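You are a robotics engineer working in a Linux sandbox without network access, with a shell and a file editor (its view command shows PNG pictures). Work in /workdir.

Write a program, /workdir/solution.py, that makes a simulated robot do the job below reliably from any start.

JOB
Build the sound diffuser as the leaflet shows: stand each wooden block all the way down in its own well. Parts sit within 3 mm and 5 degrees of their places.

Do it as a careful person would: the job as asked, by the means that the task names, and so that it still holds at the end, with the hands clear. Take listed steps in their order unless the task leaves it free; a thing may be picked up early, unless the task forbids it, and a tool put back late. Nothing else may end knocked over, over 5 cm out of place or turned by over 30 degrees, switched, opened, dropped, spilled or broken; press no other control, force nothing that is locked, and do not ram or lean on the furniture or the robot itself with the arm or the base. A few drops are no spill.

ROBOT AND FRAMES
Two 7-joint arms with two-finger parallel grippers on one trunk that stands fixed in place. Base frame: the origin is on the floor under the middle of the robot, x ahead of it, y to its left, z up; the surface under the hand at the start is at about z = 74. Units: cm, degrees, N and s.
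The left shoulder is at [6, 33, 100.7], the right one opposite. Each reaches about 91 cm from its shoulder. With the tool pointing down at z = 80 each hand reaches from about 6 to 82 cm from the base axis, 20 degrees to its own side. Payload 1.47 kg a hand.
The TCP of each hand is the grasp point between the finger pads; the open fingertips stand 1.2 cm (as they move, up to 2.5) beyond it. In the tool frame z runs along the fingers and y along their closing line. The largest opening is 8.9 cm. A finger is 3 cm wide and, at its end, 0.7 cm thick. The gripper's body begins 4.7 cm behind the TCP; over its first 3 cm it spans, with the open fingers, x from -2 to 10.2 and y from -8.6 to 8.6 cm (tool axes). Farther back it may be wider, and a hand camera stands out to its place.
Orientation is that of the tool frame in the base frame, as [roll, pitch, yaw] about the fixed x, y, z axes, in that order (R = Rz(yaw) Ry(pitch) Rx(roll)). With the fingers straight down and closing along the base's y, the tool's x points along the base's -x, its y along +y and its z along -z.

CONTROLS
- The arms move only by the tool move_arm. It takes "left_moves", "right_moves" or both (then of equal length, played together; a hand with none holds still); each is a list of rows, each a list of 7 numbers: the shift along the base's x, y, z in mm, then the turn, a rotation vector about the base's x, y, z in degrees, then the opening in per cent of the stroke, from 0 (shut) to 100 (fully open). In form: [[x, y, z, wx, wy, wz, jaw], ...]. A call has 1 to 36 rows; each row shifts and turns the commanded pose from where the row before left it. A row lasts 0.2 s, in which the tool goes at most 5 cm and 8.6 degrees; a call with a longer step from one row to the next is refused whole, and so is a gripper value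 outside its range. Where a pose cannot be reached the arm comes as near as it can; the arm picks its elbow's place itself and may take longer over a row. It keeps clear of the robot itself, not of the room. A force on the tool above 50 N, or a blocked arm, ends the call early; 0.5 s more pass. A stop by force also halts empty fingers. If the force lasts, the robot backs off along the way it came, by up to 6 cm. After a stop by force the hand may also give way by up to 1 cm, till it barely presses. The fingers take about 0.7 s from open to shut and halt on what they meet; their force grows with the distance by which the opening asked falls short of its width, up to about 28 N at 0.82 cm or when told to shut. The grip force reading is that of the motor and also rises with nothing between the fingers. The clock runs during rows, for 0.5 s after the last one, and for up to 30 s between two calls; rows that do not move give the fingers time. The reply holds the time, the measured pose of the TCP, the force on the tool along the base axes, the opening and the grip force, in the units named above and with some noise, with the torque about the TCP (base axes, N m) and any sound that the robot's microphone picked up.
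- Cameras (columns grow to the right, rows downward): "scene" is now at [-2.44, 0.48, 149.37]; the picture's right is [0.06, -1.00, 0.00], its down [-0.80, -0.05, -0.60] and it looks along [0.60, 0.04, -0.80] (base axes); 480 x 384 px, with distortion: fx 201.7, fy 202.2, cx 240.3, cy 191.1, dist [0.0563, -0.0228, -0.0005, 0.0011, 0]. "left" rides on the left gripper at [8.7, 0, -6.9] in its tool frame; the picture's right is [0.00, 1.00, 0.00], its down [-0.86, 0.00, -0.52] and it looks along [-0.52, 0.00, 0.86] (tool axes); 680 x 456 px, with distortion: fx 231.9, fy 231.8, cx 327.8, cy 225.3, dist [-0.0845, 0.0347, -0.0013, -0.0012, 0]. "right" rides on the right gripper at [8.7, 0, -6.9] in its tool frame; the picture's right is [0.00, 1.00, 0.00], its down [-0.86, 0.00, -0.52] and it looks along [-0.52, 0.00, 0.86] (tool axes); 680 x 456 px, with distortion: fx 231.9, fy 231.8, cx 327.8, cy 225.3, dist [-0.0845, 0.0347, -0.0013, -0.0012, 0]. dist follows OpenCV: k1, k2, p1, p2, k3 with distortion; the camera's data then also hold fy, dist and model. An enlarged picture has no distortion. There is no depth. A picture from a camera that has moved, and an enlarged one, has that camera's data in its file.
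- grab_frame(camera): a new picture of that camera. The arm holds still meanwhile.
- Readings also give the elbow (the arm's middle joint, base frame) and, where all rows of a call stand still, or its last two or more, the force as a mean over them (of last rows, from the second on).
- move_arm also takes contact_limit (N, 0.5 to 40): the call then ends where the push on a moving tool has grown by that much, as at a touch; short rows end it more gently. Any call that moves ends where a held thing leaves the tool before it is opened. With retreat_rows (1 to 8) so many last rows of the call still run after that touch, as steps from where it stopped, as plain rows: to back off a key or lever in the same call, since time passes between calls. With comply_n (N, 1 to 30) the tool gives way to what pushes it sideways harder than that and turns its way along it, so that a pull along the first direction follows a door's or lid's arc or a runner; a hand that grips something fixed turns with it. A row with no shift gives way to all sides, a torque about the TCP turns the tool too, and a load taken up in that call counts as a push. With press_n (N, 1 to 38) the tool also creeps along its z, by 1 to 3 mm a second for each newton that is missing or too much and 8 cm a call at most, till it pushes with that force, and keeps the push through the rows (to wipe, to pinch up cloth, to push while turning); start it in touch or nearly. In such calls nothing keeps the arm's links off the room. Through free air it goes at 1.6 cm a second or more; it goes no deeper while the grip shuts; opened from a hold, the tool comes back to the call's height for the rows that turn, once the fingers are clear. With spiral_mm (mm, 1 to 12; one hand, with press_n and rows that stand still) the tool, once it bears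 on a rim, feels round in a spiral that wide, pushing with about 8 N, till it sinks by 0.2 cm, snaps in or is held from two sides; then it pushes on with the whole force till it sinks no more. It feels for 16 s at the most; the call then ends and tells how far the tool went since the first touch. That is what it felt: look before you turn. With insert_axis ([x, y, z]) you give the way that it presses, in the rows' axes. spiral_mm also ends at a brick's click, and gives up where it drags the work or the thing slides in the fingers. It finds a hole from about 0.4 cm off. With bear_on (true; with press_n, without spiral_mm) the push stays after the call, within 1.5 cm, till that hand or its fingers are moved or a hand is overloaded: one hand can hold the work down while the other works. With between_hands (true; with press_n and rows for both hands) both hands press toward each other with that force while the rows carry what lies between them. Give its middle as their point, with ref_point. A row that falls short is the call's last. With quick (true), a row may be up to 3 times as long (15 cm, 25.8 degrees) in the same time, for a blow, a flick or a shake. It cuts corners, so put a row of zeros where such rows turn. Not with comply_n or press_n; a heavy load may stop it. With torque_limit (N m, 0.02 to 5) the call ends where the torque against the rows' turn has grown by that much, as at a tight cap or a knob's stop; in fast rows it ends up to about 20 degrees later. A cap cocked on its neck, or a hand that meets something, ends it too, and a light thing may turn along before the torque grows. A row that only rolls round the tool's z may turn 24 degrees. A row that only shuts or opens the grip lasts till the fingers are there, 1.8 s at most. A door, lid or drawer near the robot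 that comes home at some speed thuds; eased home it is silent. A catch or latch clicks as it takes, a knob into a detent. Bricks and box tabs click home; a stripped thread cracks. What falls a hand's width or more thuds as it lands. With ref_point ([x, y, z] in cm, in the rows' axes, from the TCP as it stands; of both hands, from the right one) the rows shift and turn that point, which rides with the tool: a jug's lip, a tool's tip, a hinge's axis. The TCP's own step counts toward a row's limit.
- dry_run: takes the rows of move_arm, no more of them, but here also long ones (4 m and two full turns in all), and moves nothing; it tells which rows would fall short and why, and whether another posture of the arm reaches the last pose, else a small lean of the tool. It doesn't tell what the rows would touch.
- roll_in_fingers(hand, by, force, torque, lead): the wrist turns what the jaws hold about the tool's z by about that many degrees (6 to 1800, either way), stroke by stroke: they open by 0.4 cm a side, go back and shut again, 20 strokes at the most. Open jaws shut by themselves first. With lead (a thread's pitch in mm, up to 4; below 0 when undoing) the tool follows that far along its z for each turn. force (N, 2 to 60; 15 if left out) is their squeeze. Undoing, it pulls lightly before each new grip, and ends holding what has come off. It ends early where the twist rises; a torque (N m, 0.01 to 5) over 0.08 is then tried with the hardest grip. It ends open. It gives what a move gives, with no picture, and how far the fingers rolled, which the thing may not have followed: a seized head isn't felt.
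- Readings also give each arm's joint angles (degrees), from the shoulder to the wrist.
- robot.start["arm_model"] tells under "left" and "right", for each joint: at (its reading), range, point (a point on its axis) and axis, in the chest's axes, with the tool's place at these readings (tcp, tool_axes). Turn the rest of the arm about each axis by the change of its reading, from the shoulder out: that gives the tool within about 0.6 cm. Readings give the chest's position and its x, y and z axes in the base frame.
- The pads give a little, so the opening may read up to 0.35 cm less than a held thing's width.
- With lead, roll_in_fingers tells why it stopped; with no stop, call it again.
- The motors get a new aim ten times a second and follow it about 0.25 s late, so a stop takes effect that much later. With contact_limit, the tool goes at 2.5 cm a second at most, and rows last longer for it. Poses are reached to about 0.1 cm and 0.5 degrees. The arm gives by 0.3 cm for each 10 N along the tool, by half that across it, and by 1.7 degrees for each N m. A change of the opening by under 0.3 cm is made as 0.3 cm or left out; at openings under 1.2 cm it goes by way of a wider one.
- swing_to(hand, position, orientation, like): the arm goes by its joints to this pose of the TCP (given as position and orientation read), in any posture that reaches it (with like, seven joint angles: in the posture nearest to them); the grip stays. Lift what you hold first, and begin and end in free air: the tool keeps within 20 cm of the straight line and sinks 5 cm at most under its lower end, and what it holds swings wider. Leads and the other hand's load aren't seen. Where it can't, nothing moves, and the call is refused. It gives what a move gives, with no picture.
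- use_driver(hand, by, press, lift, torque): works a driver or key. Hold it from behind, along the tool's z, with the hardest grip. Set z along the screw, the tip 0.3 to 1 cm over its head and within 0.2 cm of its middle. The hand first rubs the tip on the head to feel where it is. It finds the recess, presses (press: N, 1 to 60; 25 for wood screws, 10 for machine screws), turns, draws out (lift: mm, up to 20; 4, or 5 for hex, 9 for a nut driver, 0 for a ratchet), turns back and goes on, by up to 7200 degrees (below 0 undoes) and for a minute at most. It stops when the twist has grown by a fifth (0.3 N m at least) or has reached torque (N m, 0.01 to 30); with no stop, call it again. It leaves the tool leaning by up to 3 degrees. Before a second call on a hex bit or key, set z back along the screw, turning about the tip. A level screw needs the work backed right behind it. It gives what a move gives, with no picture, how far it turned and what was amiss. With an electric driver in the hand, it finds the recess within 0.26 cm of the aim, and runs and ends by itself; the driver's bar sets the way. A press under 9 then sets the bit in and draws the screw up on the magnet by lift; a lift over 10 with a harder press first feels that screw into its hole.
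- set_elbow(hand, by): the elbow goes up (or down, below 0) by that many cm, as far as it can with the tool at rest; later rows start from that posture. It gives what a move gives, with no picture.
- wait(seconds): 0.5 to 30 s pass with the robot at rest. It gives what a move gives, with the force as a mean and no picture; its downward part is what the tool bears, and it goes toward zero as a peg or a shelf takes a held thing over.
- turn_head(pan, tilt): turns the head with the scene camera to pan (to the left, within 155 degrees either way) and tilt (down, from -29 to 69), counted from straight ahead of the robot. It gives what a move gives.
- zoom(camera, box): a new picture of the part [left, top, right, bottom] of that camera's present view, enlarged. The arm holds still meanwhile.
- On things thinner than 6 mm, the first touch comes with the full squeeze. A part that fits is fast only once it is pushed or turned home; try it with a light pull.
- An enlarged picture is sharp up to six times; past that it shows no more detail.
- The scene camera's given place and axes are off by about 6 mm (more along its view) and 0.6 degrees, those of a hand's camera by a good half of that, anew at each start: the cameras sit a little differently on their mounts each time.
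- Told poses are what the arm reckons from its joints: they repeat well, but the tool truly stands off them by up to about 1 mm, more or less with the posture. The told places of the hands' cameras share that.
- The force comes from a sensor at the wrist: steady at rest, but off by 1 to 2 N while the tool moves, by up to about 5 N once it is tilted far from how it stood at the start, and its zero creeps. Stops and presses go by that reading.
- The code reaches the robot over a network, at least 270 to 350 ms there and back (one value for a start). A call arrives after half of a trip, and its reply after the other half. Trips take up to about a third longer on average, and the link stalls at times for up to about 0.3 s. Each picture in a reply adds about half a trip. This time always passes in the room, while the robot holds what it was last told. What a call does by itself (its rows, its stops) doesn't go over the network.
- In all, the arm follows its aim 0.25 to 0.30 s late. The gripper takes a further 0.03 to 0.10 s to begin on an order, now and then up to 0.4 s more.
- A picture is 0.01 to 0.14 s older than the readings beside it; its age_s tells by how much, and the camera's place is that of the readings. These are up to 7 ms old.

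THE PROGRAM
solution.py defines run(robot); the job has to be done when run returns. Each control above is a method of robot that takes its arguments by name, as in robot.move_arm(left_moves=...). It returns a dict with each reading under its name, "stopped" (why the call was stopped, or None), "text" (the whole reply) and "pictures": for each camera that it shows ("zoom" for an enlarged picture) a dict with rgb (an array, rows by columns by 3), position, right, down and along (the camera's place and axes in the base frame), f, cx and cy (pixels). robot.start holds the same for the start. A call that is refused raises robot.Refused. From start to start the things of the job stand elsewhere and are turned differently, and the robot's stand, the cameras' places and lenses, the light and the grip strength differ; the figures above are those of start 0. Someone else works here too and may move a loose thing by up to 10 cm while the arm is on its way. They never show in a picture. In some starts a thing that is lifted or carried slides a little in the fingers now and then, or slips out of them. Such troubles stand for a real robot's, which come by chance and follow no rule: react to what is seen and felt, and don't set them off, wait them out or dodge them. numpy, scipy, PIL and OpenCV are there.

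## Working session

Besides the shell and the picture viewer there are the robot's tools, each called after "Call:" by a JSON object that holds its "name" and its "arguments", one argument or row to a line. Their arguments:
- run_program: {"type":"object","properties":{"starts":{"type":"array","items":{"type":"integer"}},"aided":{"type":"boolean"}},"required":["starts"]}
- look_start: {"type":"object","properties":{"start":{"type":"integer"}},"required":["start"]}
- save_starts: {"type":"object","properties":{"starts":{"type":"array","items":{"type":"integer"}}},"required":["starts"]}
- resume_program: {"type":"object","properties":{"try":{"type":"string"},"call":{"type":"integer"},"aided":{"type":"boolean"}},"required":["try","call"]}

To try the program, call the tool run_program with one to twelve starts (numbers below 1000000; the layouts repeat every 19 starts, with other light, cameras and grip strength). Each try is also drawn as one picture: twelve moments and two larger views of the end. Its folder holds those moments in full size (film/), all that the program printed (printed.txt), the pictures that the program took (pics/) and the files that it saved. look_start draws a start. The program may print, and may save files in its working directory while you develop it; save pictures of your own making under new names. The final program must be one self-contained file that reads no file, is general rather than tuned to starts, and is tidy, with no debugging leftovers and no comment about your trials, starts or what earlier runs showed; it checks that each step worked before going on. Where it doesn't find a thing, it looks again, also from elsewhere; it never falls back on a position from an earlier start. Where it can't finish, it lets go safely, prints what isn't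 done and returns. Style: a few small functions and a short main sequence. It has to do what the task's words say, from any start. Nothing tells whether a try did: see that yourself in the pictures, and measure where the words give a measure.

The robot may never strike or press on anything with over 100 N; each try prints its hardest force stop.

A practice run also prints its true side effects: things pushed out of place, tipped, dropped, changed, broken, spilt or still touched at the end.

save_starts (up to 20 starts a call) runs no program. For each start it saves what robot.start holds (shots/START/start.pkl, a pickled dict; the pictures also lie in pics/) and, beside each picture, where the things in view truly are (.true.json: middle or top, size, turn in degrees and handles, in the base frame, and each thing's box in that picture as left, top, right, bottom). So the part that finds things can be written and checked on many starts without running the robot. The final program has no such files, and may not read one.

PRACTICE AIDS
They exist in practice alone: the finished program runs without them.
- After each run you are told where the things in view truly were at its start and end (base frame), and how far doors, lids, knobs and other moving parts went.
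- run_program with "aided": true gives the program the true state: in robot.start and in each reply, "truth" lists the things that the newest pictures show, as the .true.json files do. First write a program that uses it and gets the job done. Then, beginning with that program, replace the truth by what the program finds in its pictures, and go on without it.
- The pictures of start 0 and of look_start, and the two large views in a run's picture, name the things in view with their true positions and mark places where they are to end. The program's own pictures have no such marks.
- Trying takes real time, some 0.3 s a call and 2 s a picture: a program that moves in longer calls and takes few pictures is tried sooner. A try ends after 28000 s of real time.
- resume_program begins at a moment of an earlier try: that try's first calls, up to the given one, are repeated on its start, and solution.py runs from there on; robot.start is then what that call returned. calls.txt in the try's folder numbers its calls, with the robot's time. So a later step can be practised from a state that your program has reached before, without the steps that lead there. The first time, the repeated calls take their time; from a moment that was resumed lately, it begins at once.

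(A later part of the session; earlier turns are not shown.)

```bash
cd /workdir; cat dev/p1.py
```

```text
"""Build the sound diffuser: read the leaflet's plan, then seat the blocks colour by colour.

Lengths are in cm and angles in degrees. A pose is a 4 x 4 matrix. A box is the matrix that
maps the cube from -1 to 1 onto it. A block's frame lies in its middle, with z toward its
chamfered top. The tray's frame lies on the table under its middle, with x away from its red mark.
"""
from collections import Counter
from dataclasses import dataclass
from functools import cache
from itertools import product

import cv2
import numpy as np
from numpy.linalg import inv, norm
from scipy import ndimage
from scipy.optimize import least_squares
from scipy.spatial.transform import Rotation

TABLE = 74.0
HEIGHTS = {'white': 3.0, 'orange': 5.5, 'teal': 8.0, 'brown': 10.5}  # in the order of the leaflet's steps
COLOURS = list(HEIGHTS)
SIDE, CHAMFER = 3.6, 0.18
PITCH, ROWS, COLUMNS = 4.0, 4, 5
FLOOR, RIDGE, RIM = 1.0, 2.1, 2.2  # the wells' floor, their walls' roofs and tops, over the table
PLATE = (9.5, 11.5)  # half the size of the tray's base plate
LEAN, PRINT_SCALE, PRINT_HEIGHT = 26, 0.51, 6.3  # of the leaflet and of its view from above
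TIP = 2.47  # how far the fingertips stand beyond the TCP when they hold a block
DOWN = np.diag([-1.0, 1.0, -1.0, 1.0])
RANDOM = np.random.default_rng(0)


class Trouble(Exception):
    """A step did not work as expected."""


# Geometry

def shift(x=0.0, y=0.0, z=0.0):
    pose = np.eye(4)
    pose[:3, 3] = x, y, z
    return pose


def turn(x=0.0, y=0.0, z=0.0):
    pose = np.eye(4)
    pose[:3, :3] = Rotation.from_rotvec([x, y, z], degrees=True).as_matrix()
    return pose


def nudged(pose, step):
    """The pose shifted by step[:3] and turned about its own origin by step[3:], in base axes."""
    return shift(*pose[:3, 3] + step[:3]) @ turn(*step[3:]) @ shift(*-pose[:3, 3]) @ pose


def difference(start, end):
    """The step that nudges one pose to the other."""
    spin = Rotation.from_matrix(end[:3, :3] @ start[:3, :3].T).as_rotvec(degrees=True)
    return np.r_[end[:3, 3] - start[:3, 3], spin]


def placed(pose, points):
    return points @ pose[:3, :3].T + pose[:3, 3]


def unit(vectors):
    return vectors / np.maximum(norm(vectors, axis=-1, keepdims=True), 1e-9)


def slant(axis):
    """The angle between an axis and straight up."""
    return np.degrees(np.arccos(np.clip(axis[2], -1, 1)))


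def ramp(value, start, end):
    return np.clip((value - start) / (end - start), 0, 1)


def lattice(*axes):
    return np.stack(np.meshgrid(*axes, indexing='ij'), -1).squeeze().astype(float)


def box(x, y, z):
    """The box that spans these three ranges."""
    ranges = np.array([x, y, z], float)
    return shift(*ranges.mean(1)) @ np.diag([*np.ptp(ranges, axis=1) / 2, 1])


def corners(solid):
    return placed(solid, np.array(list(product((-1, 1), repeat=3))))


def clearance(movers, obstacles, enough=2.0):
    """The least gap between two sets of boxes, by separating axes; below zero where they overlap."""
    a, b = np.reshape(movers, (-1, 4, 4)), np.reshape(obstacles, (-1, 4, 4))
    apart = np.abs(a[:, None, :3, 3] - b[:, :3, 3]) - np.abs(a[:, None, :3, :3]).sum(-1) - np.abs(b[:, :3, :3]).sum(-1)
    i, j = np.nonzero(apart.max(-1) < enough)
    if not len(i):
        return enough
    edges = np.concatenate([a[i, :3, :3], b[j, :3, :3]], 2)
    sides = unit(edges.transpose(0, 2, 1))
    axes = np.concatenate([sides, unit(np.cross(sides[:, :3, None], sides[:, None, 3:]).reshape(-1, 9, 3))], 1)
    gaps = np.abs(axes @ (a[i, :3, 3:] - b[j, :3, 3:]))[..., 0] - np.abs(axes @ edges).sum(-1)
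    return min(enough, np.where(norm(axes, axis=-1) > 0.5, gaps, -np.inf).max(1).min())


def hidden(eye, points, boxes):
    """Which points lie in or behind one of the boxes, seen from the eye."""
    into = inv(np.reshape(boxes, (-1, 4, 4)))
    origin = (into @ [*eye, 1])[:, None, :3]
    rays = (points - eye) @ into[:, :3, :3].transpose(0, 2, 1) + 1e-9
    near, far = np.sort([(-1 - origin) / rays, (1 - origin) / rays], axis=0)
    return (np.maximum(near.max(-1), 0) < np.minimum(far.min(-1), 1)).any(0)


@cache
def gripper(opening):
    """Boxes round the hand in the tool frame: fingers and their links first, then body, wrist and camera."""
    links = [(1.5, 0.75, 0.0), (1.0, 1.6, 0.8), (1.4, 2.3, 3.4), (1.4, 3.6, 4.9), (1.0, 5.2, 6.2)]
    parts = [box((-wide, wide), (side * opening / 2, side * (opening / 2 + thick)), (-6.5, TIP - back))
             for wide, thick, back in links for side in (-1, 1)]
    return np.array(parts + [box((-2.6, 2.6), (-5.4, 5.4), (-9, -4.6)), box((-6.2, 5), (-7, 7), (-19, -8)),
                             box((-11, 11), (-11, 11), (-31, -19)), box((4, 10.5), (-1.8, 1.8), (-13, -6.3))])


def tray_boxes(tray):
    x, y = PITCH * ROWS / 2 + 0.12, PITCH * COLUMNS / 2 + 0.12
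    return [tray @ box((-x, x), (-y, y), (0, RIM)), tray @ box((-PLATE[0], PLATE[0]), (-PLATE[1], PLATE[1]), (0, FLOOR)),
            tray @ box((-1.3, 1.3), (-13.8, 13.8), (0, FLOOR))]


def cell(row, column):
    """A well's place in the tray's frame; rows count from the far side, columns from the left."""
    return shift(PITCH * ((ROWS - 1) / 2 - row), PITCH * ((COLUMNS - 1) / 2 - column))


# Pictures

class View:
    """A picture with its camera; its tone is log red/green, log green/blue and log brightness."""

    def __init__(self, picture, tool, opening):
        self.rgb = picture['rgb'].astype(np.float32)
        self.tool = tool
        self.hand = list(tool @ gripper(round(opening, 1))[:11])
        self.told = shift(*picture['position'])
        self.told[:3, :3] = Rotation.from_matrix(np.transpose([picture[k] for k in ('right', 'down', 'along')])).as_matrix()
        self.camera = self.told
        self.focus = np.array([picture['f'], picture.get('fy', picture['f'])])
        self.middle = np.array([picture['cx'], picture['cy']])
        self.dist = picture.get('dist', np.zeros(5))
        logs = np.log(cv2.GaussianBlur(self.rgb, (0, 0), 0.7) + 4)
        self.tone = np.dstack([logs[..., 0] - logs[..., 1], logs[..., 1] - logs[..., 2], logs.mean(2)])

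    @property
    def eye(self):
        return self.camera[:3, 3]

    def remount(self, error):
        """Correct the camera's place by an error of its mount, given in the tool frame."""
        self.camera = self.tool @ nudged(inv(self.tool) @ self.told, error)

    def project(self, points):
        local = placed(inv(self.camera), points)
        x, y = (local[..., i] / np.maximum(local[..., 2], 1e-3) for i in (0, 1))
        k1, k2, p1, p2, k3 = self.dist
        r = np.minimum(x * x + y * y, 9)
        gain = 1 + r * (k1 + r * (k2 + r * k3))
        bent = [x * gain + 2 * p1 * x * y + p2 * (r + 2 * x * x), y * gain + 2 * p2 * x * y + p1 * (r + 2 * y * y)]
        return (np.stack(bent, -1) * self.focus + self.middle).astype(np.float32)

    def sample(self, image, points):
        """The image's values at a 2D array of points in the room; NaN outside the picture."""
        return cv2.remap(image, self.project(points), None, cv2.INTER_LINEAR, borderValue=(np.nan,) * 4)

    def sees(self, points, blockers):
        pixels = self.project(points)
        framed = ((pixels > 4) & (pixels < np.array(self.rgb.shape[1::-1]) - 5)).all(1)
        return framed & ~hidden(self.eye, points, self.hand + blockers)

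    def silhouette(self, boxes):
        mask = np.zeros(self.rgb.shape[:2], np.uint8)
        for solid in boxes:
            points = placed(solid, lattice(*[np.linspace(-1, 1, 5)] * 3).reshape(-1, 3))
            ahead = points[unit(points - self.eye) @ self.camera[:3, 2] > 0.3]
            if len(ahead) > 2:
                cv2.fillConvexPoly(mask, cv2.convexHull(self.project(ahead).astype(np.int32)), 1)
        return cv2.dilate(mask, np.ones((5, 5))) > 0

    def table_tone(self):
        ground = lattice(np.arange(25, 85), np.arange(-50, 50), [TABLE])
        tones = self.sample(self.tone, ground).reshape(-1, 3)
        return np.median(tones[self.sees(ground.reshape(-1, 3), [])], 0)


def likeness(tone, colour):
    """From 0 to 1, how much a tone (relative to the table's) is like a colour. The table is like white."""
    a, b, light = np.moveaxis(tone, -1, 0)
    shade = np.maximum(-light, 0)
    if colour == 'white':
        return ramp(b - 0.2 * shade, 0.2, 0.14) * ramp(np.abs(a) - 0.08 * shade, 0.14, 0.09) * ramp(shade, 1.3, 1.0)
    if colour == 'orange':
        return ramp(a - 0.16 * shade, 0.24, 0.32) * ramp(b, 0.38, 0.48)
    if colour == 'teal':
        return ramp(a, -0.15, -0.3)
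    if colour == 'brown':
        return ramp(a - 0.75 * b, 0.02, 0.07) * ramp(a, 0.1, 0.17) * ramp(b - 0.2 * a, -0.05, 0.02) * ramp(b, 0.52, 0.44)
    if colour == 'red':
        return ramp(a - 2.5 * b, 0, 0.2) * ramp(a, 0.3, 0.45)
    return ramp(b, 0.14, 0.22) * ramp(a - 0.75 * b, 0.03, -0.02) * ramp(a, 0, 0.05)


# The tray and the leaflet

def match_tray(view, plane, size, yaws, scale=1.0):
    """Find the tray's wooden border and red mark on a plane; gives the score and the frame there."""
    step, reach = 0.2 * scale, 68
    ground = placed(plane, lattice(*[np.arange(-size, size, step)] * 2, [0]))
    tone = view.sample(view.tone, ground)
    wood, red = (np.nan_to_num(likeness(tone, colour)) for colour in ('wood', 'red'))
    patch = lattice(*[np.arange(-reach, reach + 1) * 0.2] * 2, [0])
    found = []
    for yaw in yaws:
        x, y, _ = np.moveaxis(placed(turn(z=-yaw), patch), -1, 0)
        out = np.maximum(np.abs(x) - PLATE[0], np.abs(y) - PLATE[1])
        border, ring, mark = (np.float32(part / part.sum()) for part in (
            (out < 0) & (out > -1.2), (out > 0) & (out < 1.2), (np.abs(x + 8.8) < 0.5) & (np.abs(y) < 3.5)))
        scores = cv2.matchTemplate(wood, border - ring, cv2.TM_CCORR) + 0.3 * cv2.matchTemplate(red, mark, cv2.TM_CCORR)
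        _, score, _, (j, i) = cv2.minMaxLoc(scores)
        found.append((score, shift(*ground[i + reach, j + reach] - plane[:3, 3]) @ plane @ turn(z=yaw)))
    return max(found, key=lambda match: match[0])


def tray_walls(tray):
    """The middle of each wall's roof, and the direction across that wall."""
    x, y = (PITCH * (np.arange(count + 1) - count / 2) for count in (ROWS, COLUMNS))
    across_x = lattice(x, y[:-1] + PITCH / 2, [RIDGE]).reshape(-1, 3)
    across_y = lattice(x[:-1] + PITCH / 2, y, [RIDGE]).reshape(-1, 3)
    return placed(tray, np.r_[across_x, across_y]), np.repeat(tray[:3, :2].T, [len(across_x), len(across_y)], 0)


def sight_walls(view, tray, reach):
    """Rays in the camera's frame to the bright roofs of the walls, and which of them are clear."""
    middles, across = tray_walls(tray)
    offsets = np.arange(-reach - 0.3, reach + 0.3, 0.02)
    lines = middles[:, None] + across[:, None] * offsets[:, None]
    along = np.cross(across, [0, 0, 1])[:, None]
    tone = np.mean([view.sample(view.tone, lines + along * t) for t in np.linspace(-1.2, 1.2, 13)], 0)
    slope = ndimage.gaussian_filter1d(tone[..., 2], 1.5, order=1)
    band = np.sqrt(np.maximum(np.roll(slope, 6, 1), 0) * np.maximum(-np.roll(slope, -6, 1), 0))
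    band = ndimage.gaussian_filter1d(np.nan_to_num(band * likeness(tone, 'wood')), 1.5) * (np.abs(offsets) < reach)
    roofs = lines[np.arange(len(lines)), band.argmax(1)]
    return placed(inv(view.camera), roofs), band.max(1) > 0.3 * np.median(band.max(1))


def calibrate(views, rough):
    """Fit the error of the camera's mount and the tray's frame to several views of its walls."""
    def apply(unknowns):
        for view in views:
            view.remount(unknowns[:6])
        return nudged(rough, np.r_[unknowns[6:9], 0, 0, unknowns[9]])

    def misses(unknowns):
        middles, across = tray_walls(apply(unknowns))
        for view, (rays, clear) in zip(views, sightings):
            rays = rays @ view.camera[:3, :3].T
            hits = view.eye + rays * (middles[:, 2:] - view.eye[2]) / rays[:, 2:]
            yield from ((hits - middles) * across).sum(1)[clear]

    spread = np.array([0.4, 0.4, 0.4, 0.6, 0.6, 0.6, 5, 5, 0.1, 10])
    unknowns = np.zeros(10)
    for reach in (1.6, 0.8, 0.3, 0.2):
        sightings = [sight_walls(view, apply(unknowns), reach) for view in views]
        unknowns = least_squares(lambda u: np.r_[np.array(list(misses(u))) / 0.03, u / spread], unknowns, loss='soft_l1').x
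    good = np.sum(np.abs(list(misses(unknowns))) < 0.06) / (len(views) * len(tray_walls(rough)[0]))
    return good, unknowns[:6], apply(unknowns)


def locate_print(view, guess):
    """Find the frame of the leaflet's view from above, which is at a known height on the leaning sheet."""
    spot, yaws = guess, np.arange(-30, 31, 5)
    for size, step in ((24, 2.5), (10, 1), (9, 0)):
        planes = [shift(*spot) @ turn(z=yaw) @ turn(y=LEAN - 90) for yaw in yaws]
        matches = [match_tray(view, plane, size, [0], PRINT_SCALE) for plane in planes]
        best = np.argmax([score for score, _ in matches])
        score, frame = matches[best]
        ray = frame[:3, 3] - view.eye
        spot, yaws = view.eye + ray * (guess[2] - view.eye[2]) / ray[2], yaws[best] + step * np.arange(-4, 5)
    return score, frame


def read_cells(view, frame):
    """The colour printed in each well of the view from above ('wood' if it stays empty), or None if unclear."""
    patch = lattice(*[np.linspace(-0.9, 0.9, 7)] * 2, [0])
    paper = lattice([-10.5, 10.3], np.linspace(-10, 10, 21), [0])
    neutral = np.nanmedian(view.sample(view.tone, placed(frame, paper * PRINT_SCALE)), (0, 1))
    cells = {}
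    for place in product(range(ROWS), range(COLUMNS)):
        tone = view.sample(view.tone, placed(frame, placed(cell(*place), patch) * PRINT_SCALE)) - neutral
        shares = {colour: np.nan_to_num(likeness(tone, colour)).mean() for colour in COLOURS + ['wood']}
        shares['wood'] -= shares['orange']
        cells[place] = max(shares, key=shares.get)
        if shares[cells[place]] < 0.6:
            return None
    return cells


# Blocks

@dataclass(eq=False)
class Block:
    colour: str
    pose: np.ndarray
    well: tuple = None  # set once it is seated where the plan wants it
    staged: bool = False  # it has been stood on a clear spot

    @property
    def half(self):
        return np.array([SIDE, SIDE, HEIGHTS[self.colour]]) / 2

    @property
    def box(self):
        return self.pose @ np.diag([*self.half, 1])

    def at(self, pose):
        return Block(self.colour, pose)


@cache
def outline(height):
    """Points on a block's edges: for each its place, its edge's direction and the normals of the two faces."""
    a, h = SIDE / 2, height / 2
    out, up, slope = np.array([1.0, 0, 0]), np.array([0, 0, 1.0]), unit(np.array([1.0, 0, 1]))
    edges = [((a, -a, -h), (a, a, -h), -up, out), ((a, -a, h - CHAMFER), (a, a, h - CHAMFER), out, slope),
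             ((a - CHAMFER, CHAMFER - a, h), (a - CHAMFER, a - CHAMFER, h), slope, up),
             ((a, a, -h), (a, a, h - CHAMFER), out, (0, 1, 0))]
    rows = [(np.add(start, np.subtract(end, start) * t), unit(np.subtract(end, start)), first, second)
            for start, end, first, second in edges for t in np.linspace(0.06, 0.94, int(2.5 * norm(np.subtract(end, start))))]
    return np.concatenate([np.array(rows) @ turn(z=90 * k)[:3, :3].T for k in range(4)]).transpose(1, 0, 2)


def skin():
    """Points on the faces of the cube from -1 to 1, and their normals."""
    face = lattice([1], *[np.linspace(-0.8, 0.8, 4)] * 2).reshape(-1, 3)
    points = np.concatenate([side * np.roll(face, k, 1) for k in range(3) for side in (-1, 1)])
    return points, np.trunc(points)


def sight_edges(view, block, blockers, reach):
    """Search across the block's visible edges; gives points, directions, offsets, pixel sizes and strengths."""
    points, along, first, second = outline(HEIGHTS[block.colour]) @ block.pose[:3, :3].T
    points = points + block.pose[:3, 3]
    facing = np.sum([((view.eye - points) * normal).sum(1) > 0 for normal in (first, second)], 0)
    keep = np.flatnonzero((facing > 0) & view.sees(points, blockers))
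    if not len(keep):
        return np.zeros((0, 9))
    points, along, outer = points[keep], along[keep], facing[keep, None] == 1
    across = unit(np.cross(along, view.eye - points))
    across *= np.sign((across * (first + second)[keep]).sum(1, keepdims=True))
    pixel = (points - view.eye) @ view.camera[:3, 2:3] / view.focus[0]
    span = reach / pixel + 1.5
    steps = np.arange(-int(span.max()) - 4, int(span.max()) + 4.1, 0.5)
    lines = points[:, None] + across[:, None] * (steps * pixel)[..., None]
    rgb = np.mean([view.sample(view.rgb, lines + along[:, None] * t) for t in (-0.12, 0, 0.12)], 0)
    slope = norm(ndimage.gaussian_filter1d(rgb, 1.2, 1, order=1), axis=2) / (norm(rgb, axis=2).mean(1, keepdims=True) + 40)
    like = likeness(view.sample(view.tone, lines), block.colour)
    fits = np.roll(like, 5, 1) * (1 - 0.7 * np.roll(like, -5, 1) * (outer & (block.colour != 'white')))
    peaks = (slope >= np.roll(slope, 1, 1)) & (slope >= np.roll(slope, -1, 1)) & (np.abs(steps) < span)
    strength = np.nan_to_num(peaks * fits * slope ** 2 / (slope ** 2 + 0.012 ** 2))
    rows, best = np.arange(len(keep)), (strength * np.exp(-(steps / span) ** 2)).argmax(1).clip(1, len(steps) - 2)
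    left, top, right = (np.nan_to_num(slope[rows, best + k]) for k in (-1, 0, 1))
    fine = np.clip((right - left) / (4 * top - 2 * left - 2 * right + 1e-9), -0.5, 0.5)
    return np.c_[points, across, (steps[best] + fine / 2) * pixel[:, 0], pixel, strength[rows, best]]


def fit(block, views, blockers, freedom=np.eye(6), reaches=(0.7, 0.5, 0.35, 0.2, 0.1, 0.05)):
    """Draw a block onto its edges in the views by the steps that freedom spans; gives its support and pose."""
    pose, support = block.pose, 0.0
    for reach in reaches:
        edges = np.concatenate([sight_edges(view, block.at(pose), blockers, reach) for view in views])
        if len(edges) < 12:
            return 0.0, pose
        points, across, (offset, pixel, strength) = edges[:, :3], edges[:, 3:6], edges[:, 6:].T
        effect = np.c_[across, np.radians(np.cross(points - pose[:3, 3], across))] @ freedom.T
        noise, step = np.hypot(0.6 * pixel, 0.025), np.zeros(len(freedom))
        for slack in (0.6, 0.4, 0.25):
            scale = noise + slack * reach
            weight = strength / scale ** 2 / (1 + ((offset - effect @ step) / scale) ** 2) ** 2
            damping = np.diag(freedom ** 2 @ [4, 4, 4, 0.01, 0.01, 0.01])
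            step = np.linalg.solve(effect.T * weight @ effect + damping, effect.T @ (weight * offset))
        pose = nudged(pose, step @ freedom)
        support = np.mean(strength * np.exp(-0.5 * ((offset - effect @ step) / noise) ** 2))
    return support, pose


def colour_shares(block, views, blockers):
    """How much each visible point on the block's faces has its colour."""
    points, normals = skin()
    points, normals = placed(block.box, points), normals @ block.pose[:3, :3].T
    shares = [np.zeros(0)]
    for view in views:
        seen = view.sees(points, blockers) & ((unit(view.eye - points) * normals).sum(1) > 0.3)
        shares.append(likeness(view.sample(view.tone, points[None])[0, seen], block.colour))
    return np.concatenate(shares)


def rested(block, table):
    """The block's pose laid flat on the table if it is nearly so, else None."""
    axis = np.abs(block.pose[2, :3]).argmax()
    up = block.pose[:3, axis] * np.sign(block.pose[2, axis])
    rise = table + block.half[axis] - block.pose[2, 3]
    if slant(up) > 6 or abs(rise) > 0.25:
        return None
    return nudged(block.pose, np.r_[0, 0, rise, slant(up) * unit(np.cross(up, [0, 0, 1]))])


SLIDE = np.eye(6)[[0, 1, 5]]


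def refine(block, views, blockers, table):
    """Fit a block freely, or sliding on the table where it rests there; gives a score and the block."""
    support, pose = fit(block, views, blockers)
    flat = rested(block.at(pose), table)
    if flat is not None:
        support, pose = fit(block.at(flat), views, blockers, SLIDE, (0.2, 0.1, 0.05))
    shares = colour_shares(block.at(pose), views, blockers)
    return support * shares.sum() / (len(shares) + 3) * (1 if flat is None else 1.1), block.at(pose)


def colour_volume(views, colour, known, leaflet, grid):
    """For each point of the grid, how well the views agree that an unknown block of this colour is there."""
    total, count = 0, 0
    for view in views:
        like = likeness(view.tone, colour)
        unsure = np.max([likeness(view.tone, other) for other in COLOURS[1:]], 0)
        if colour == 'white':
            light = view.tone[..., 2]
            ground = cv2.blur(like * np.minimum(light, 0.15), (61, 61)) / (cv2.blur(like, (61, 61)) + 0.1)
            like, unsure = like * ramp(light - ground, 0.1, 0.25), np.maximum(unsure, like)
        evidence = np.maximum(like, 0.35 * unsure)
        evidence[view.silhouette([leaflet] + [other.box for other in known if other.colour == colour])] = 0.35
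        evidence[view.silhouette(view.hand)] = np.nan
        values = view.sample(evidence, grid.reshape(len(grid), -1, 3)).reshape(grid.shape[:3])
        total, count = total + np.nan_to_num(values), count + np.isfinite(values)
    return (total + 0.2) / (count + 0.7)


def guess_poses(colour, volume, origin, voxel, seed, count=150):
    """Let standing, lying and tumbled guesses climb the colour volume; gives the best few of each kind."""
    half, kind = Block(colour, None).half, np.arange(3 * count) // count
    points, normals = skin()

    def worth(middles, turns):
        axes = turns.as_matrix().transpose(0, 2, 1)
        places = (points * half) @ axes + middles[:, None]
        weights = np.maximum((normals @ axes)[..., 2], 0) + (0.05 if colour == 'white' else 0.7)
        values = ndimage.map_coordinates(volume, np.moveaxis((places - origin) / voxel, -1, 0), order=1)
        return (values * weights).sum(1) / weights.sum(1)

    free = np.where(kind[:, None] == 2, 1, SLIDE.sum(0))
    angles = RANDOM.uniform(0, 360, (len(kind), 3)) * free[:, 3:] + np.outer(kind == 1, [90, 0, 0])
    turns = Rotation.from_euler('xyz', angles, degrees=True)
    middles = seed + RANDOM.normal(0, 0.8, (len(kind), 3))
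    middles[kind < 2, 2] = origin[2] + voxel + np.where(kind == 0, half[2], half[0])[kind < 2]
    scores = worth(middles, turns)
    for size in np.geomspace(1, 0.12, 70):
        steps = RANDOM.normal(0, size, free.shape) * free * (RANDOM.random(free.shape) < 0.6)
        trial = middles + steps[:, :3], Rotation.from_rotvec(0.4 * steps[:, 3:]) * turns
        better = (new := worth(*trial)) > scores
        middles[better], scores[better] = trial[0][better], new[better]
        turns = Rotation.from_quat(np.where(better[:, None], trial[1].as_quat(), turns.as_quat()))
    ranks = np.argsort(-scores)
    picks = [i for k, some in enumerate((2, 3, 8)) for i in ranks[kind[ranks] == k][:4 * some:4] if scores[i] > 0.88 * scores.max()]
    return [shift(*middles[i]) @ turn(*turns[i].as_rotvec(degrees=True)) for i in picks]


def search(views, colour, missing, known, tray, leaflet):
    """Find up to so many blocks of a colour that are not among the known ones."""
    voxel, found = 0.6, []
    grid = tray[:3, 3] + lattice(np.arange(-42, 42, voxel), np.arange(-64, 64, voxel), np.arange(-voxel, 17, voxel))
    volume = colour_volume(views, colour, known, leaflet, grid)
    volume[..., 0] = 0
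    seeds = ndimage.uniform_filter(volume, (5, 5, 3))

    def strike(solid):
        seeds[(np.abs(placed(inv(solid), grid)) < 1).all(-1)] = 0

    for other in known:
        strike(other.pose @ np.diag([*other.half + 0.5, 1]))
    for _ in range(missing + 5):
        seed = grid.reshape(-1, 3)[seeds.argmax()]
        if len(found) == missing or seeds.max() < 0.4:
            break
        others = [other.box for other in known + found]
        blockers = others + tray_boxes(tray)
        fits = [refine(Block(colour, pose), views, blockers, tray[2, 3])
                for pose in guess_poses(colour, volume, grid[0, 0, 0], voxel, seed)]
        score, block = max(fits, key=lambda each: each[0] * (clearance(each[1].box, others) > -0.5))
        strike(shift(*seed) @ box((-1.5, 1.5), (-1.5, 1.5), (-2, 2)))
        if score > 0.3 and clearance(block.box, others) > -0.5:
            found.append(block)
            strike(block.pose @ np.diag([*block.half + 1.2, 1]))
    return found
```

```bash
cd /workdir; cat dev/off.py; echo ------; cat solution.py; echo ------; cat base.py
```

```text
import sys,pickle,time
sys.path.insert(0,'/workdir/dev')
from p1 import *
import p1
np.set_printoptions(suppress=True,linewidth=200,precision=2)
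def tool(r,h):
    T=shift(*r[h+'_position']); T[:3,:3]=Rotation.from_euler('xyz',r[h+'_orientation'],degrees=True).as_matrix(); return T
def load(s):
    L,T=pickle.load(open(f'/workdir/runs/008_start{s}/log.pkl','rb')); V={}
    for h in('left','right'):
        vs=[(l[0],View(l[2],tool(l[3],h),l[3][h+'_gripper_width'])) for l in L if l[1]==h]
        g=np.median([v.table_tone() for t,v in vs if t=='survey'],0)
        for t,v in vs: v.tone-=g.astype(np.float32)
        v=[v for t,v in vs if t=='cal0'][0]
        sc,fr=match_tray(v,shift(58,0,75),40,range(-10,11,2))
        good,err,tray=calibrate([v for t,v in vs if t=='tray'],shift(z=-1)@fr)
        for t,v in vs: v.remount(err); V.setdefault(t,[]).append(v)
    return V,T,tray,(sc,good)
def cmp(b,T):
    t=min((t for t in T if b.colour in t['name']),key=lambda t:norm(b.pose[:3,3]-t['centre']))
    yaw=np.degrees(np.arctan2(b.pose[1,0],b.pose[0,0]))
    return norm(b.pose[:3,3]-t['centre']),abs((yaw-t['yaw']+45)%90-45),min(slant(b.pose[:3,2]),slant(-b.pose[:3,2]))
if __name__=='__main__':
  for s in map(int,sys.argv[1:]):
    V,T,tray,q=load(s); t0=time.time()
    leaf=tray@shift(31,0,13.3)@turn(y=LEAN)@box((-1,3),(-27,27),(-15,15)); known=[]
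    for c,n in zip(COLOURS[::-1],(4,4,5,5)): known+=search(V['survey'],c,n,known,tray,leaf)
    R=[refine(b,V['survey'],[o.box for o in known if o is not b]+tray_boxes(tray),tray[2,3]) for b in known]
    E=np.array([cmp(b,T) for _,b in R])
    print(s,np.array(q),len(known),'t',round(time.time()-t0),'err',np.median(E,0),E.max(0),{c:round(min([sc for sc,b in R if b.colour==c]+[9]),2) for c in COLOURS})
    for (sc,b),e in zip(R,E):
        if e[0]>.3 or e[2]>1: print('   ',b.colour,b.pose[:3,3],round(sc,2),e)
------
import pickle, numpy as np, cv2
from scipy.spatial.transform import Rotation as Rot
def proj(p, X):
    d=np.asarray(X,float)-p['position']; z=d@p['along']
    x,y=d@p['right']/z,d@p['down']/z
    k=p.get('dist',[0]*5); r2=x*x+y*y; s=1+k[0]*r2+k[1]*r2*r2
    return np.stack([p['cx']+p['f']*x*s,p['cy']+p.get('fy',p['f'])*y*s],-1)
def toolR(yaw,pitch=0):
    return Rot.from_euler('z',yaw,degrees=True)*Rot.from_euler('y',-pitch,degrees=True)*Rot.from_euler('xyz',[180,0,180],degrees=True)
class B:
    def __init__(s,robot): s.robot=robot; s.r=robot.start; s.jaw={'left':100,'right':100}; s.log=[]
    def pose(s,h): return np.array(s.r[h+'_position']),Rot.from_euler('xyz',s.r[h+'_orientation'],degrees=True)
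    def go(s,h,p,R=None,jaw=None,step=4,**kw):
        p0,R0=s.pose(h); R=R0 if R is None else R
        if jaw is not None: s.jaw[h]=jaw
        d=np.array(p)-p0; w=(R*R0.inv()).as_rotvec(degrees=True)
        n=int(max(np.linalg.norm(d)/step,np.linalg.norm(w)/8,0))+1
        s.r=s.robot.move_arm(**{h+'_moves':[list(d*10/n)+list(w/n)+[s.jaw[h]]]*n+[[0]*6+[s.jaw[h]]]*2},**kw)
        print(h,np.round(p,2),'->',s.r[h+'_position'],s.r[h+'_orientation'],s.r[h+'_joint angles'],s.r[h+'_gripper_width'],s.r[h+'_grasp_force'],s.r[h+'_contact_force'],s.r['stopped'],s.r.get(h+" joints allow a turn about the tool's z of"))
        return s.r
    def grab(s,c,tag=''):
        p=s.robot.grab_frame(camera=c)['pictures'][c]; s.log.append((tag,c,p,{k:v for k,v in s.r.items() if k!='pictures'})); return p
    def zoom(s,c,box,tag=''):
        p=s.robot.zoom(camera=c,box=[int(b) for b in box])['pictures']['zoom']; s.log.append((tag,c,p,{k:v for k,v in s.r.items() if k!='pictures'})); return p
    def save(s): pickle.dump(s.log,open('log.pkl','wb'))
def rod(a,t):
    K=np.array([[0,-a[2],a[1]],[a[2],0,-a[0]],[-a[1],a[0],0]])
    return np.eye(3)+np.sin(t)*K+(1-np.cos(t))*K@K
class Kin:
    def __init__(s,start,h):
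        m=start['arm_model'][h]; C=np.array(start['chest axes']).T; o=np.array(start['chest position'])
        s.at=np.radians(m['at']); s.lim=np.radians(m['range']); s.pt=np.array(m['point'])@C.T+o
        s.ax=np.array(m['axis'])@C.T; s.ax/=np.linalg.norm(s.ax,axis=1)[:,None]
        s.tcp=C@np.array(m['tcp'])+o; s.R=C@np.array(m['tool_axes']).T
    def fk(s,q):
        R=np.eye(3); t=np.zeros(3); P=[];A=[]
        for i in range(7):
            P.append(R@s.pt[i]+t); A.append(R@s.ax[i])
            Q=rod(s.ax[i],q[i]-s.at[i]); t=R@(s.pt[i]-Q@s.pt[i])+t; R=R@Q
        return R@s.tcp+t,R@s.R,np.array(P),np.array(A)
    def ik(s,p,R,q0,q3=0.0):
        q=np.array(q0,float)
        for it in range(60):
            pp,RR,P,A=s.fk(q)
            e=np.r_[p-pp,20*Rot.from_matrix(R@RR.T).as_rotvec(),5*(q3-q[2])]
            J=np.vstack([np.cross(A,pp-P).T,20*A.T,5*np.eye(7)[2]])
            if np.abs(e).max()<.01: break
            dq=J.T@np.linalg.solve(J@J.T+np.eye(7)*1.0,e)
            q+=dq/max(1,np.abs(dq).max()/.4)
        return q,np.abs(e).max()
def swing(b,h,p,R,q3=-10):
    K=Kin(b.robot.start,h)
    q,e=K.ik(np.array(p,float),R.as_matrix(),np.radians([30,10,-10,90,0,80,0]),np.radians(q3))
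    q[6]=(q[6]+np.pi)%(2*np.pi)-np.pi
    b.r=b.robot.swing_to(hand=h,position=[float(x) for x in p],orientation=list(R.as_euler('xyz',degrees=True)),like=list(np.degrees(q)))
    print('swing',h,p,np.degrees(q).round(0),round(e,2),'->',b.r[h+'_position'],b.r[h+'_orientation'],b.r[h+'_joint angles'],b.r['t'])
import numpy as np, cv2
from scipy.optimize import least_squares
from scipy.spatial.transform import Rotation

TABLE = 74.0
PITCH, RIM = 4.0, 2.1

def turn(vector):
    return Rotation.from_rotvec(vector).as_matrix()

def spin(degrees):
    return turn([0, 0, np.radians(degrees)])

def lattice(*axes):
    return np.stack(np.meshgrid(*axes, indexing='ij'), -1)

class View:
    def __init__(self, picture):
        self.rgb = picture['rgb']
        self.position = np.array(picture['position'], float)
        self.axes = Rotation.from_matrix(np.array([picture[k] for k in ('right', 'down', 'along')]).T).as_matrix()
        self.focus = np.array([picture['f'], picture.get('fy', picture['f'])])
        self.middle = np.array([picture['cx'], picture['cy']])
        self.dist = picture.get('dist', np.zeros(5))
        logs = np.log(cv2.GaussianBlur(self.rgb.astype(np.float32), (0, 0), 0.7) + 4)
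        self.tone = np.dstack([logs[..., 0] - logs[..., 1], logs[..., 1] - logs[..., 2], logs.mean(2)])
    def project(self, points):
        local = (points - self.position) @ self.axes
        x, y = (local[..., i] / np.maximum(local[..., 2], 1e-3) for i in (0, 1))
        k1, k2, p1, p2, k3 = self.dist
        r = np.minimum(x * x + y * y, 9)
        gain = 1 + r * (k1 + r * (k2 + r * k3))
        bent = np.stack([x * gain + 2 * p1 * x * y + p2 * (r + 2 * x * x), y * gain + 2 * p2 * x * y + p1 * (r + 2 * y * y)], -1)
        return bent * self.focus + self.middle
    def sample(self, image, points, outside=np.nan):
        pixels = self.project(points).astype(np.float32)
        return cv2.remap(image, pixels, None, cv2.INTER_LINEAR, borderValue=(outside,) * 4)
    def balance(self):
        t = self.sample(self.tone, lattice(np.arange(25, 85, 2.), np.arange(-50, 55, 2.), [TABLE])[:, :, 0]).reshape(-1, 3)
        self.tone -= np.nanmedian(t, 0)

def match_tray(view):
    step = 0.25
    ground = lattice(np.arange(25, 95, step), np.arange(-45, 50, step), [TABLE + 1])[:, :, 0]
    tone = np.nan_to_num(view.sample(view.tone, ground))
    a, b = tone[..., 0], tone[..., 1]
    wood = ((b > 0.15) & (a > 0.05) & (a < 0.8 * b)).astype(np.float32) - (np.hypot(a, b) < 0.1)
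    red = ((a > 0.4) & (a > 2.5 * b)).astype(np.float32)
    patch = lattice(*[np.arange(-68, 69) * step] * 2, [0.])[:, :, 0]
    best = (0,)
    for yaw in range(-180, 180, 2):
        x, y, _ = np.moveaxis(patch @ spin(yaw), -1, 0)
        out = np.maximum(np.abs(x) - 9.5, np.abs(y) - 11.5)
        board = (np.sign(-out) * (np.abs(out) < 1.5)).astype(np.float32)
        mark = ((np.abs(x + 8.8) < 0.6) & (np.abs(y) < 3.5)).astype(np.float32)
        score = cv2.matchTemplate(wood, board / np.abs(board).sum(), cv2.TM_CCORR) + 0.2 * cv2.matchTemplate(red, mark / mark.sum(), cv2.TM_CCORR)
        _, top, _, (j, i) = cv2.minMaxLoc(score)
        best = max(best, (top, *ground[i + 68, j + 68, :2], yaw))
    return best
import io,contextlib
def run(robot):
    b=B(robot); truth={}
    def note(r):
        for t in r.get('truth') or []: truth[(t['name'],tuple(np.round(t['centre'][:2],0)))]=t
    def grab(c,tag):
        r=robot.grab_frame(camera=c); note(r); b.log.append((tag,c,r['pictures'][c],{k:v for k,v in b.r.items() if k!='pictures'})); return r['pictures'][c]
    def zoom(c,p,X,tag):
        u=proj(p,X); H,W=p['rgb'].shape[:2]
        r=robot.zoom(camera=c,box=[int(x) for x in (max(u[:,0].min(),0),max(u[:,1].min(),0),min(u[:,0].max(),W),min(u[:,1].max(),H))]); note(r)
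        b.log.append((tag,c,r['pictures']['zoom'],{k:v for k,v in b.r.items() if k!='pictures'}))
    def cube(c,h): return (np.array(c)+lattice(*[[-1,1]]*3)*h).reshape(-1,3)
    def park(h,s):
        b.r=robot.swing_to(hand=h,position=[28,50*s,114],orientation=[180,0,0],like=[-35,-45,0,120,0,100,-35])
        print('park',b.r[h+'_joint angles'])
    f=io.StringIO()
    try:
      with contextlib.redirect_stdout(f):
        park('left',1); park('right',-1)
        robot.turn_head(pan=0,tilt=48)
        p=grab('scene','scene'); zoom('scene',p,cube([58,0,74],[32,45,1]),'scenez')
        v=View(b.log[-1][2]); v.balance(); _,tx,ty,_=match_tray(v)
        zoom('scene',p,cube([tx+31,ty,87],[7,30,14]),'leaf')
        for h,s in (('left',1),('right',-1)):
            for x,y,yaw in ((66,28,180),(62,45,270),(62,18,90),(42,28,40)):
                if yaw==90: b.go(h,[62,30*s,112],toolR(180*s))
                b.go(h,[x,y*s,112],toolR(yaw*s)); grab(h,'survey')
            for yaw in (30,120,210,300):
                b.go(h,[tx-2,ty+2*s,96],toolR(yaw*s)); zoom(h,grab(h,'cal0'),cube([tx,ty,76],[10,12,0]),'tray')
            b.go(h,[tx-2,ty+2*s,96],toolR(180))
            park(h,s)
        blocks=[t for t in truth.values() if 'block' in t['name']]
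        for col in ('white','orange','teal','brown'):
            def room(t): return min(np.hypot(*(np.array(t['centre'])-o['centre'])[:2]) for o in blocks if o is not t)
            def far(t): return np.hypot(t['centre'][0]-6,abs(t['centre'][1])-33)
            c=[t for t in blocks if col in t['name'] and far(t)<62 and room(t)>9.5]
            if not c: continue
            t=max(c,key=room); x,y,z=t['centre']; H=t['size'][2]; s=1 if y>0 else -1; h='left' if s>0 else 'right'
            yaw=(t['yaw']+45)%90+135; zg=74+H+2.47-1.5
            b.go(h,[x,y,100],toolR(yaw),jaw=60); b.go(h,[x,y,zg+8]); grab(h,'pre '+col)
            b.go(h,[x,y,zg],step=2); grab(h,'at '+col); b.go(h,[x,y,zg],jaw=0); b.go(h,[x,y,zg+12]); p=grab(h,'lift '+col)
            X=cube([x,y,74+H/2+12],[3,3,H/2+1]); zoom(h,p,X,'held '+col)
            b.go(h,[tx-2,ty+4*s,zg+12],toolR(180)); b.go(h,[tx-2,ty+4*s,zg+3.5]); zoom(h,p,X,'over '+col)
            b.go(h,[tx-2,ty+4*s,zg+12]); b.go(h,[x,y,zg+12],toolR(yaw)); b.go(h,[x,y,zg+1.5]); b.go(h,[x,y,zg-.2],step=.3,contact_limit=4)
            b.go(h,b.pose(h)[0],jaw=60); b.go(h,[x,y,100]); park(h,s)
    finally:
        open('out.txt','w').write(f.getvalue())
        pickle.dump((b.log,list(truth.values())),open('log.pkl','wb'))
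------
import pickle, numpy as np, cv2
from scipy.spatial.transform import Rotation as Rot
def proj(p, X):
    d=np.asarray(X,float)-p['position']; z=d@p['along']
    x,y=d@p['right']/z,d@p['down']/z
    k=p.get('dist',[0]*5); r2=x*x+y*y; s=1+k[0]*r2+k[1]*r2*r2
    return np.stack([p['cx']+p['f']*x*s,p['cy']+p.get('fy',p['f'])*y*s],-1)
def toolR(yaw,pitch=0):
    return Rot.from_euler('z',yaw,degrees=True)*Rot.from_euler('y',-pitch,degrees=True)*Rot.from_euler('xyz',[180,0,180],degrees=True)
class B:
    def __init__(s,robot): s.robot=robot; s.r=robot.start; s.jaw={'left':100,'right':100}; s.log=[]
    def pose(s,h): return np.array(s.r[h+'_position']),Rot.from_euler('xyz',s.r[h+'_orientation'],degrees=True)
    def go(s,h,p,R=None,jaw=None,step=4,**kw):
        p0,R0=s.pose(h); R=R0 if R is None else R
        if jaw is not None: s.jaw[h]=jaw
        d=np.array(p)-p0; w=(R*R0.inv()).as_rotvec(degrees=True)
        n=int(max(np.linalg.norm(d)/step,np.linalg.norm(w)/8,0))+1
        s.r=s.robot.move_arm(**{h+'_moves':[list(d*10/n)+list(w/n)+[s.jaw[h]]]*n+[[0]*6+[s.jaw[h]]]*2},**kw)
        print(h,np.round(p,2),'->',s.r[h+'_position'],s.r[h+'_orientation'],s.r[h+'_joint angles'],s.r[h+'_gripper_width'],s.r[h+'_grasp_force'],s.r[h+'_contact_force'],s.r['stopped'],s.r.get(h+" joints allow a turn about the tool's z of"))
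        return s.r
    def grab(s,c,tag=''):
        p=s.robot.grab_frame(camera=c)['pictures'][c]; s.log.append((tag,c,p,{k:v for k,v in s.r.items() if k!='pictures'})); return p
    def zoom(s,c,box,tag=''):
        p=s.robot.zoom(camera=c,box=[int(b) for b in box])['pictures']['zoom']; s.log.append((tag,c,p,{k:v for k,v in s.r.items() if k!='pictures'})); return p
    def save(s): pickle.dump(s.log,open('log.pkl','wb'))
def rod(a,t):
    K=np.array([[0,-a[2],a[1]],[a[2],0,-a[0]],[-a[1],a[0],0]])
    return np.eye(3)+np.sin(t)*K+(1-np.cos(t))*K@K
class Kin:
    def __init__(s,start,h):
        m=start['arm_model'][h]; C=np.array(start['chest axes']).T; o=np.array(start['chest position'])
        s.at=np.radians(m['at']); s.lim=np.radians(m['range']); s.pt=np.array(m['point'])@C.T+o
        s.ax=np.array(m['axis'])@C.T; s.ax/=np.linalg.norm(s.ax,axis=1)[:,None]
        s.tcp=C@np.array(m['tcp'])+o; s.R=C@np.array(m['tool_axes']).T
    def fk(s,q):
        R=np.eye(3); t=np.zeros(3); P=[];A=[]
        for i in range(7):
            P.append(R@s.pt[i]+t); A.append(R@s.ax[i])
            Q=rod(s.ax[i],q[i]-s.at[i]); t=R@(s.pt[i]-Q@s.pt[i])+t; R=R@Q
        return R@s.tcp+t,R@s.R,np.array(P),np.array(A)
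    def ik(s,p,R,q0,q3=0.0):
        q=np.array(q0,float)
        for it in range(60):
            pp,RR,P,A=s.fk(q)
            e=np.r_[p-pp,20*Rot.from_matrix(R@RR.T).as_rotvec(),5*(q3-q[2])]
            J=np.vstack([np.cross(A,pp-P).T,20*A.T,5*np.eye(7)[2]])
            if np.abs(e).max()<.01: break
            dq=J.T@np.linalg.solve(J@J.T+np.eye(7)*1.0,e)
            q+=dq/max(1,np.abs(dq).max()/.4)
        return q,np.abs(e).max()
def swing(b,h,p,R,q3=-10):
    K=Kin(b.robot.start,h)
    q,e=K.ik(np.array(p,float),R.as_matrix(),np.radians([30,10,-10,90,0,80,0]),np.radians(q3))
    q[6]=(q[6]+np.pi)%(2*np.pi)-np.pi
    b.r=b.robot.swing_to(hand=h,position=[float(x) for x in p],orientation=list(R.as_euler('xyz',degrees=True)),like=list(np.degrees(q)))
    print('swing',h,p,np.degrees(q).round(0),round(e,2),'->',b.r[h+'_position'],b.r[h+'_orientation'],b.r[h+'_joint angles'],b.r['t'])
```

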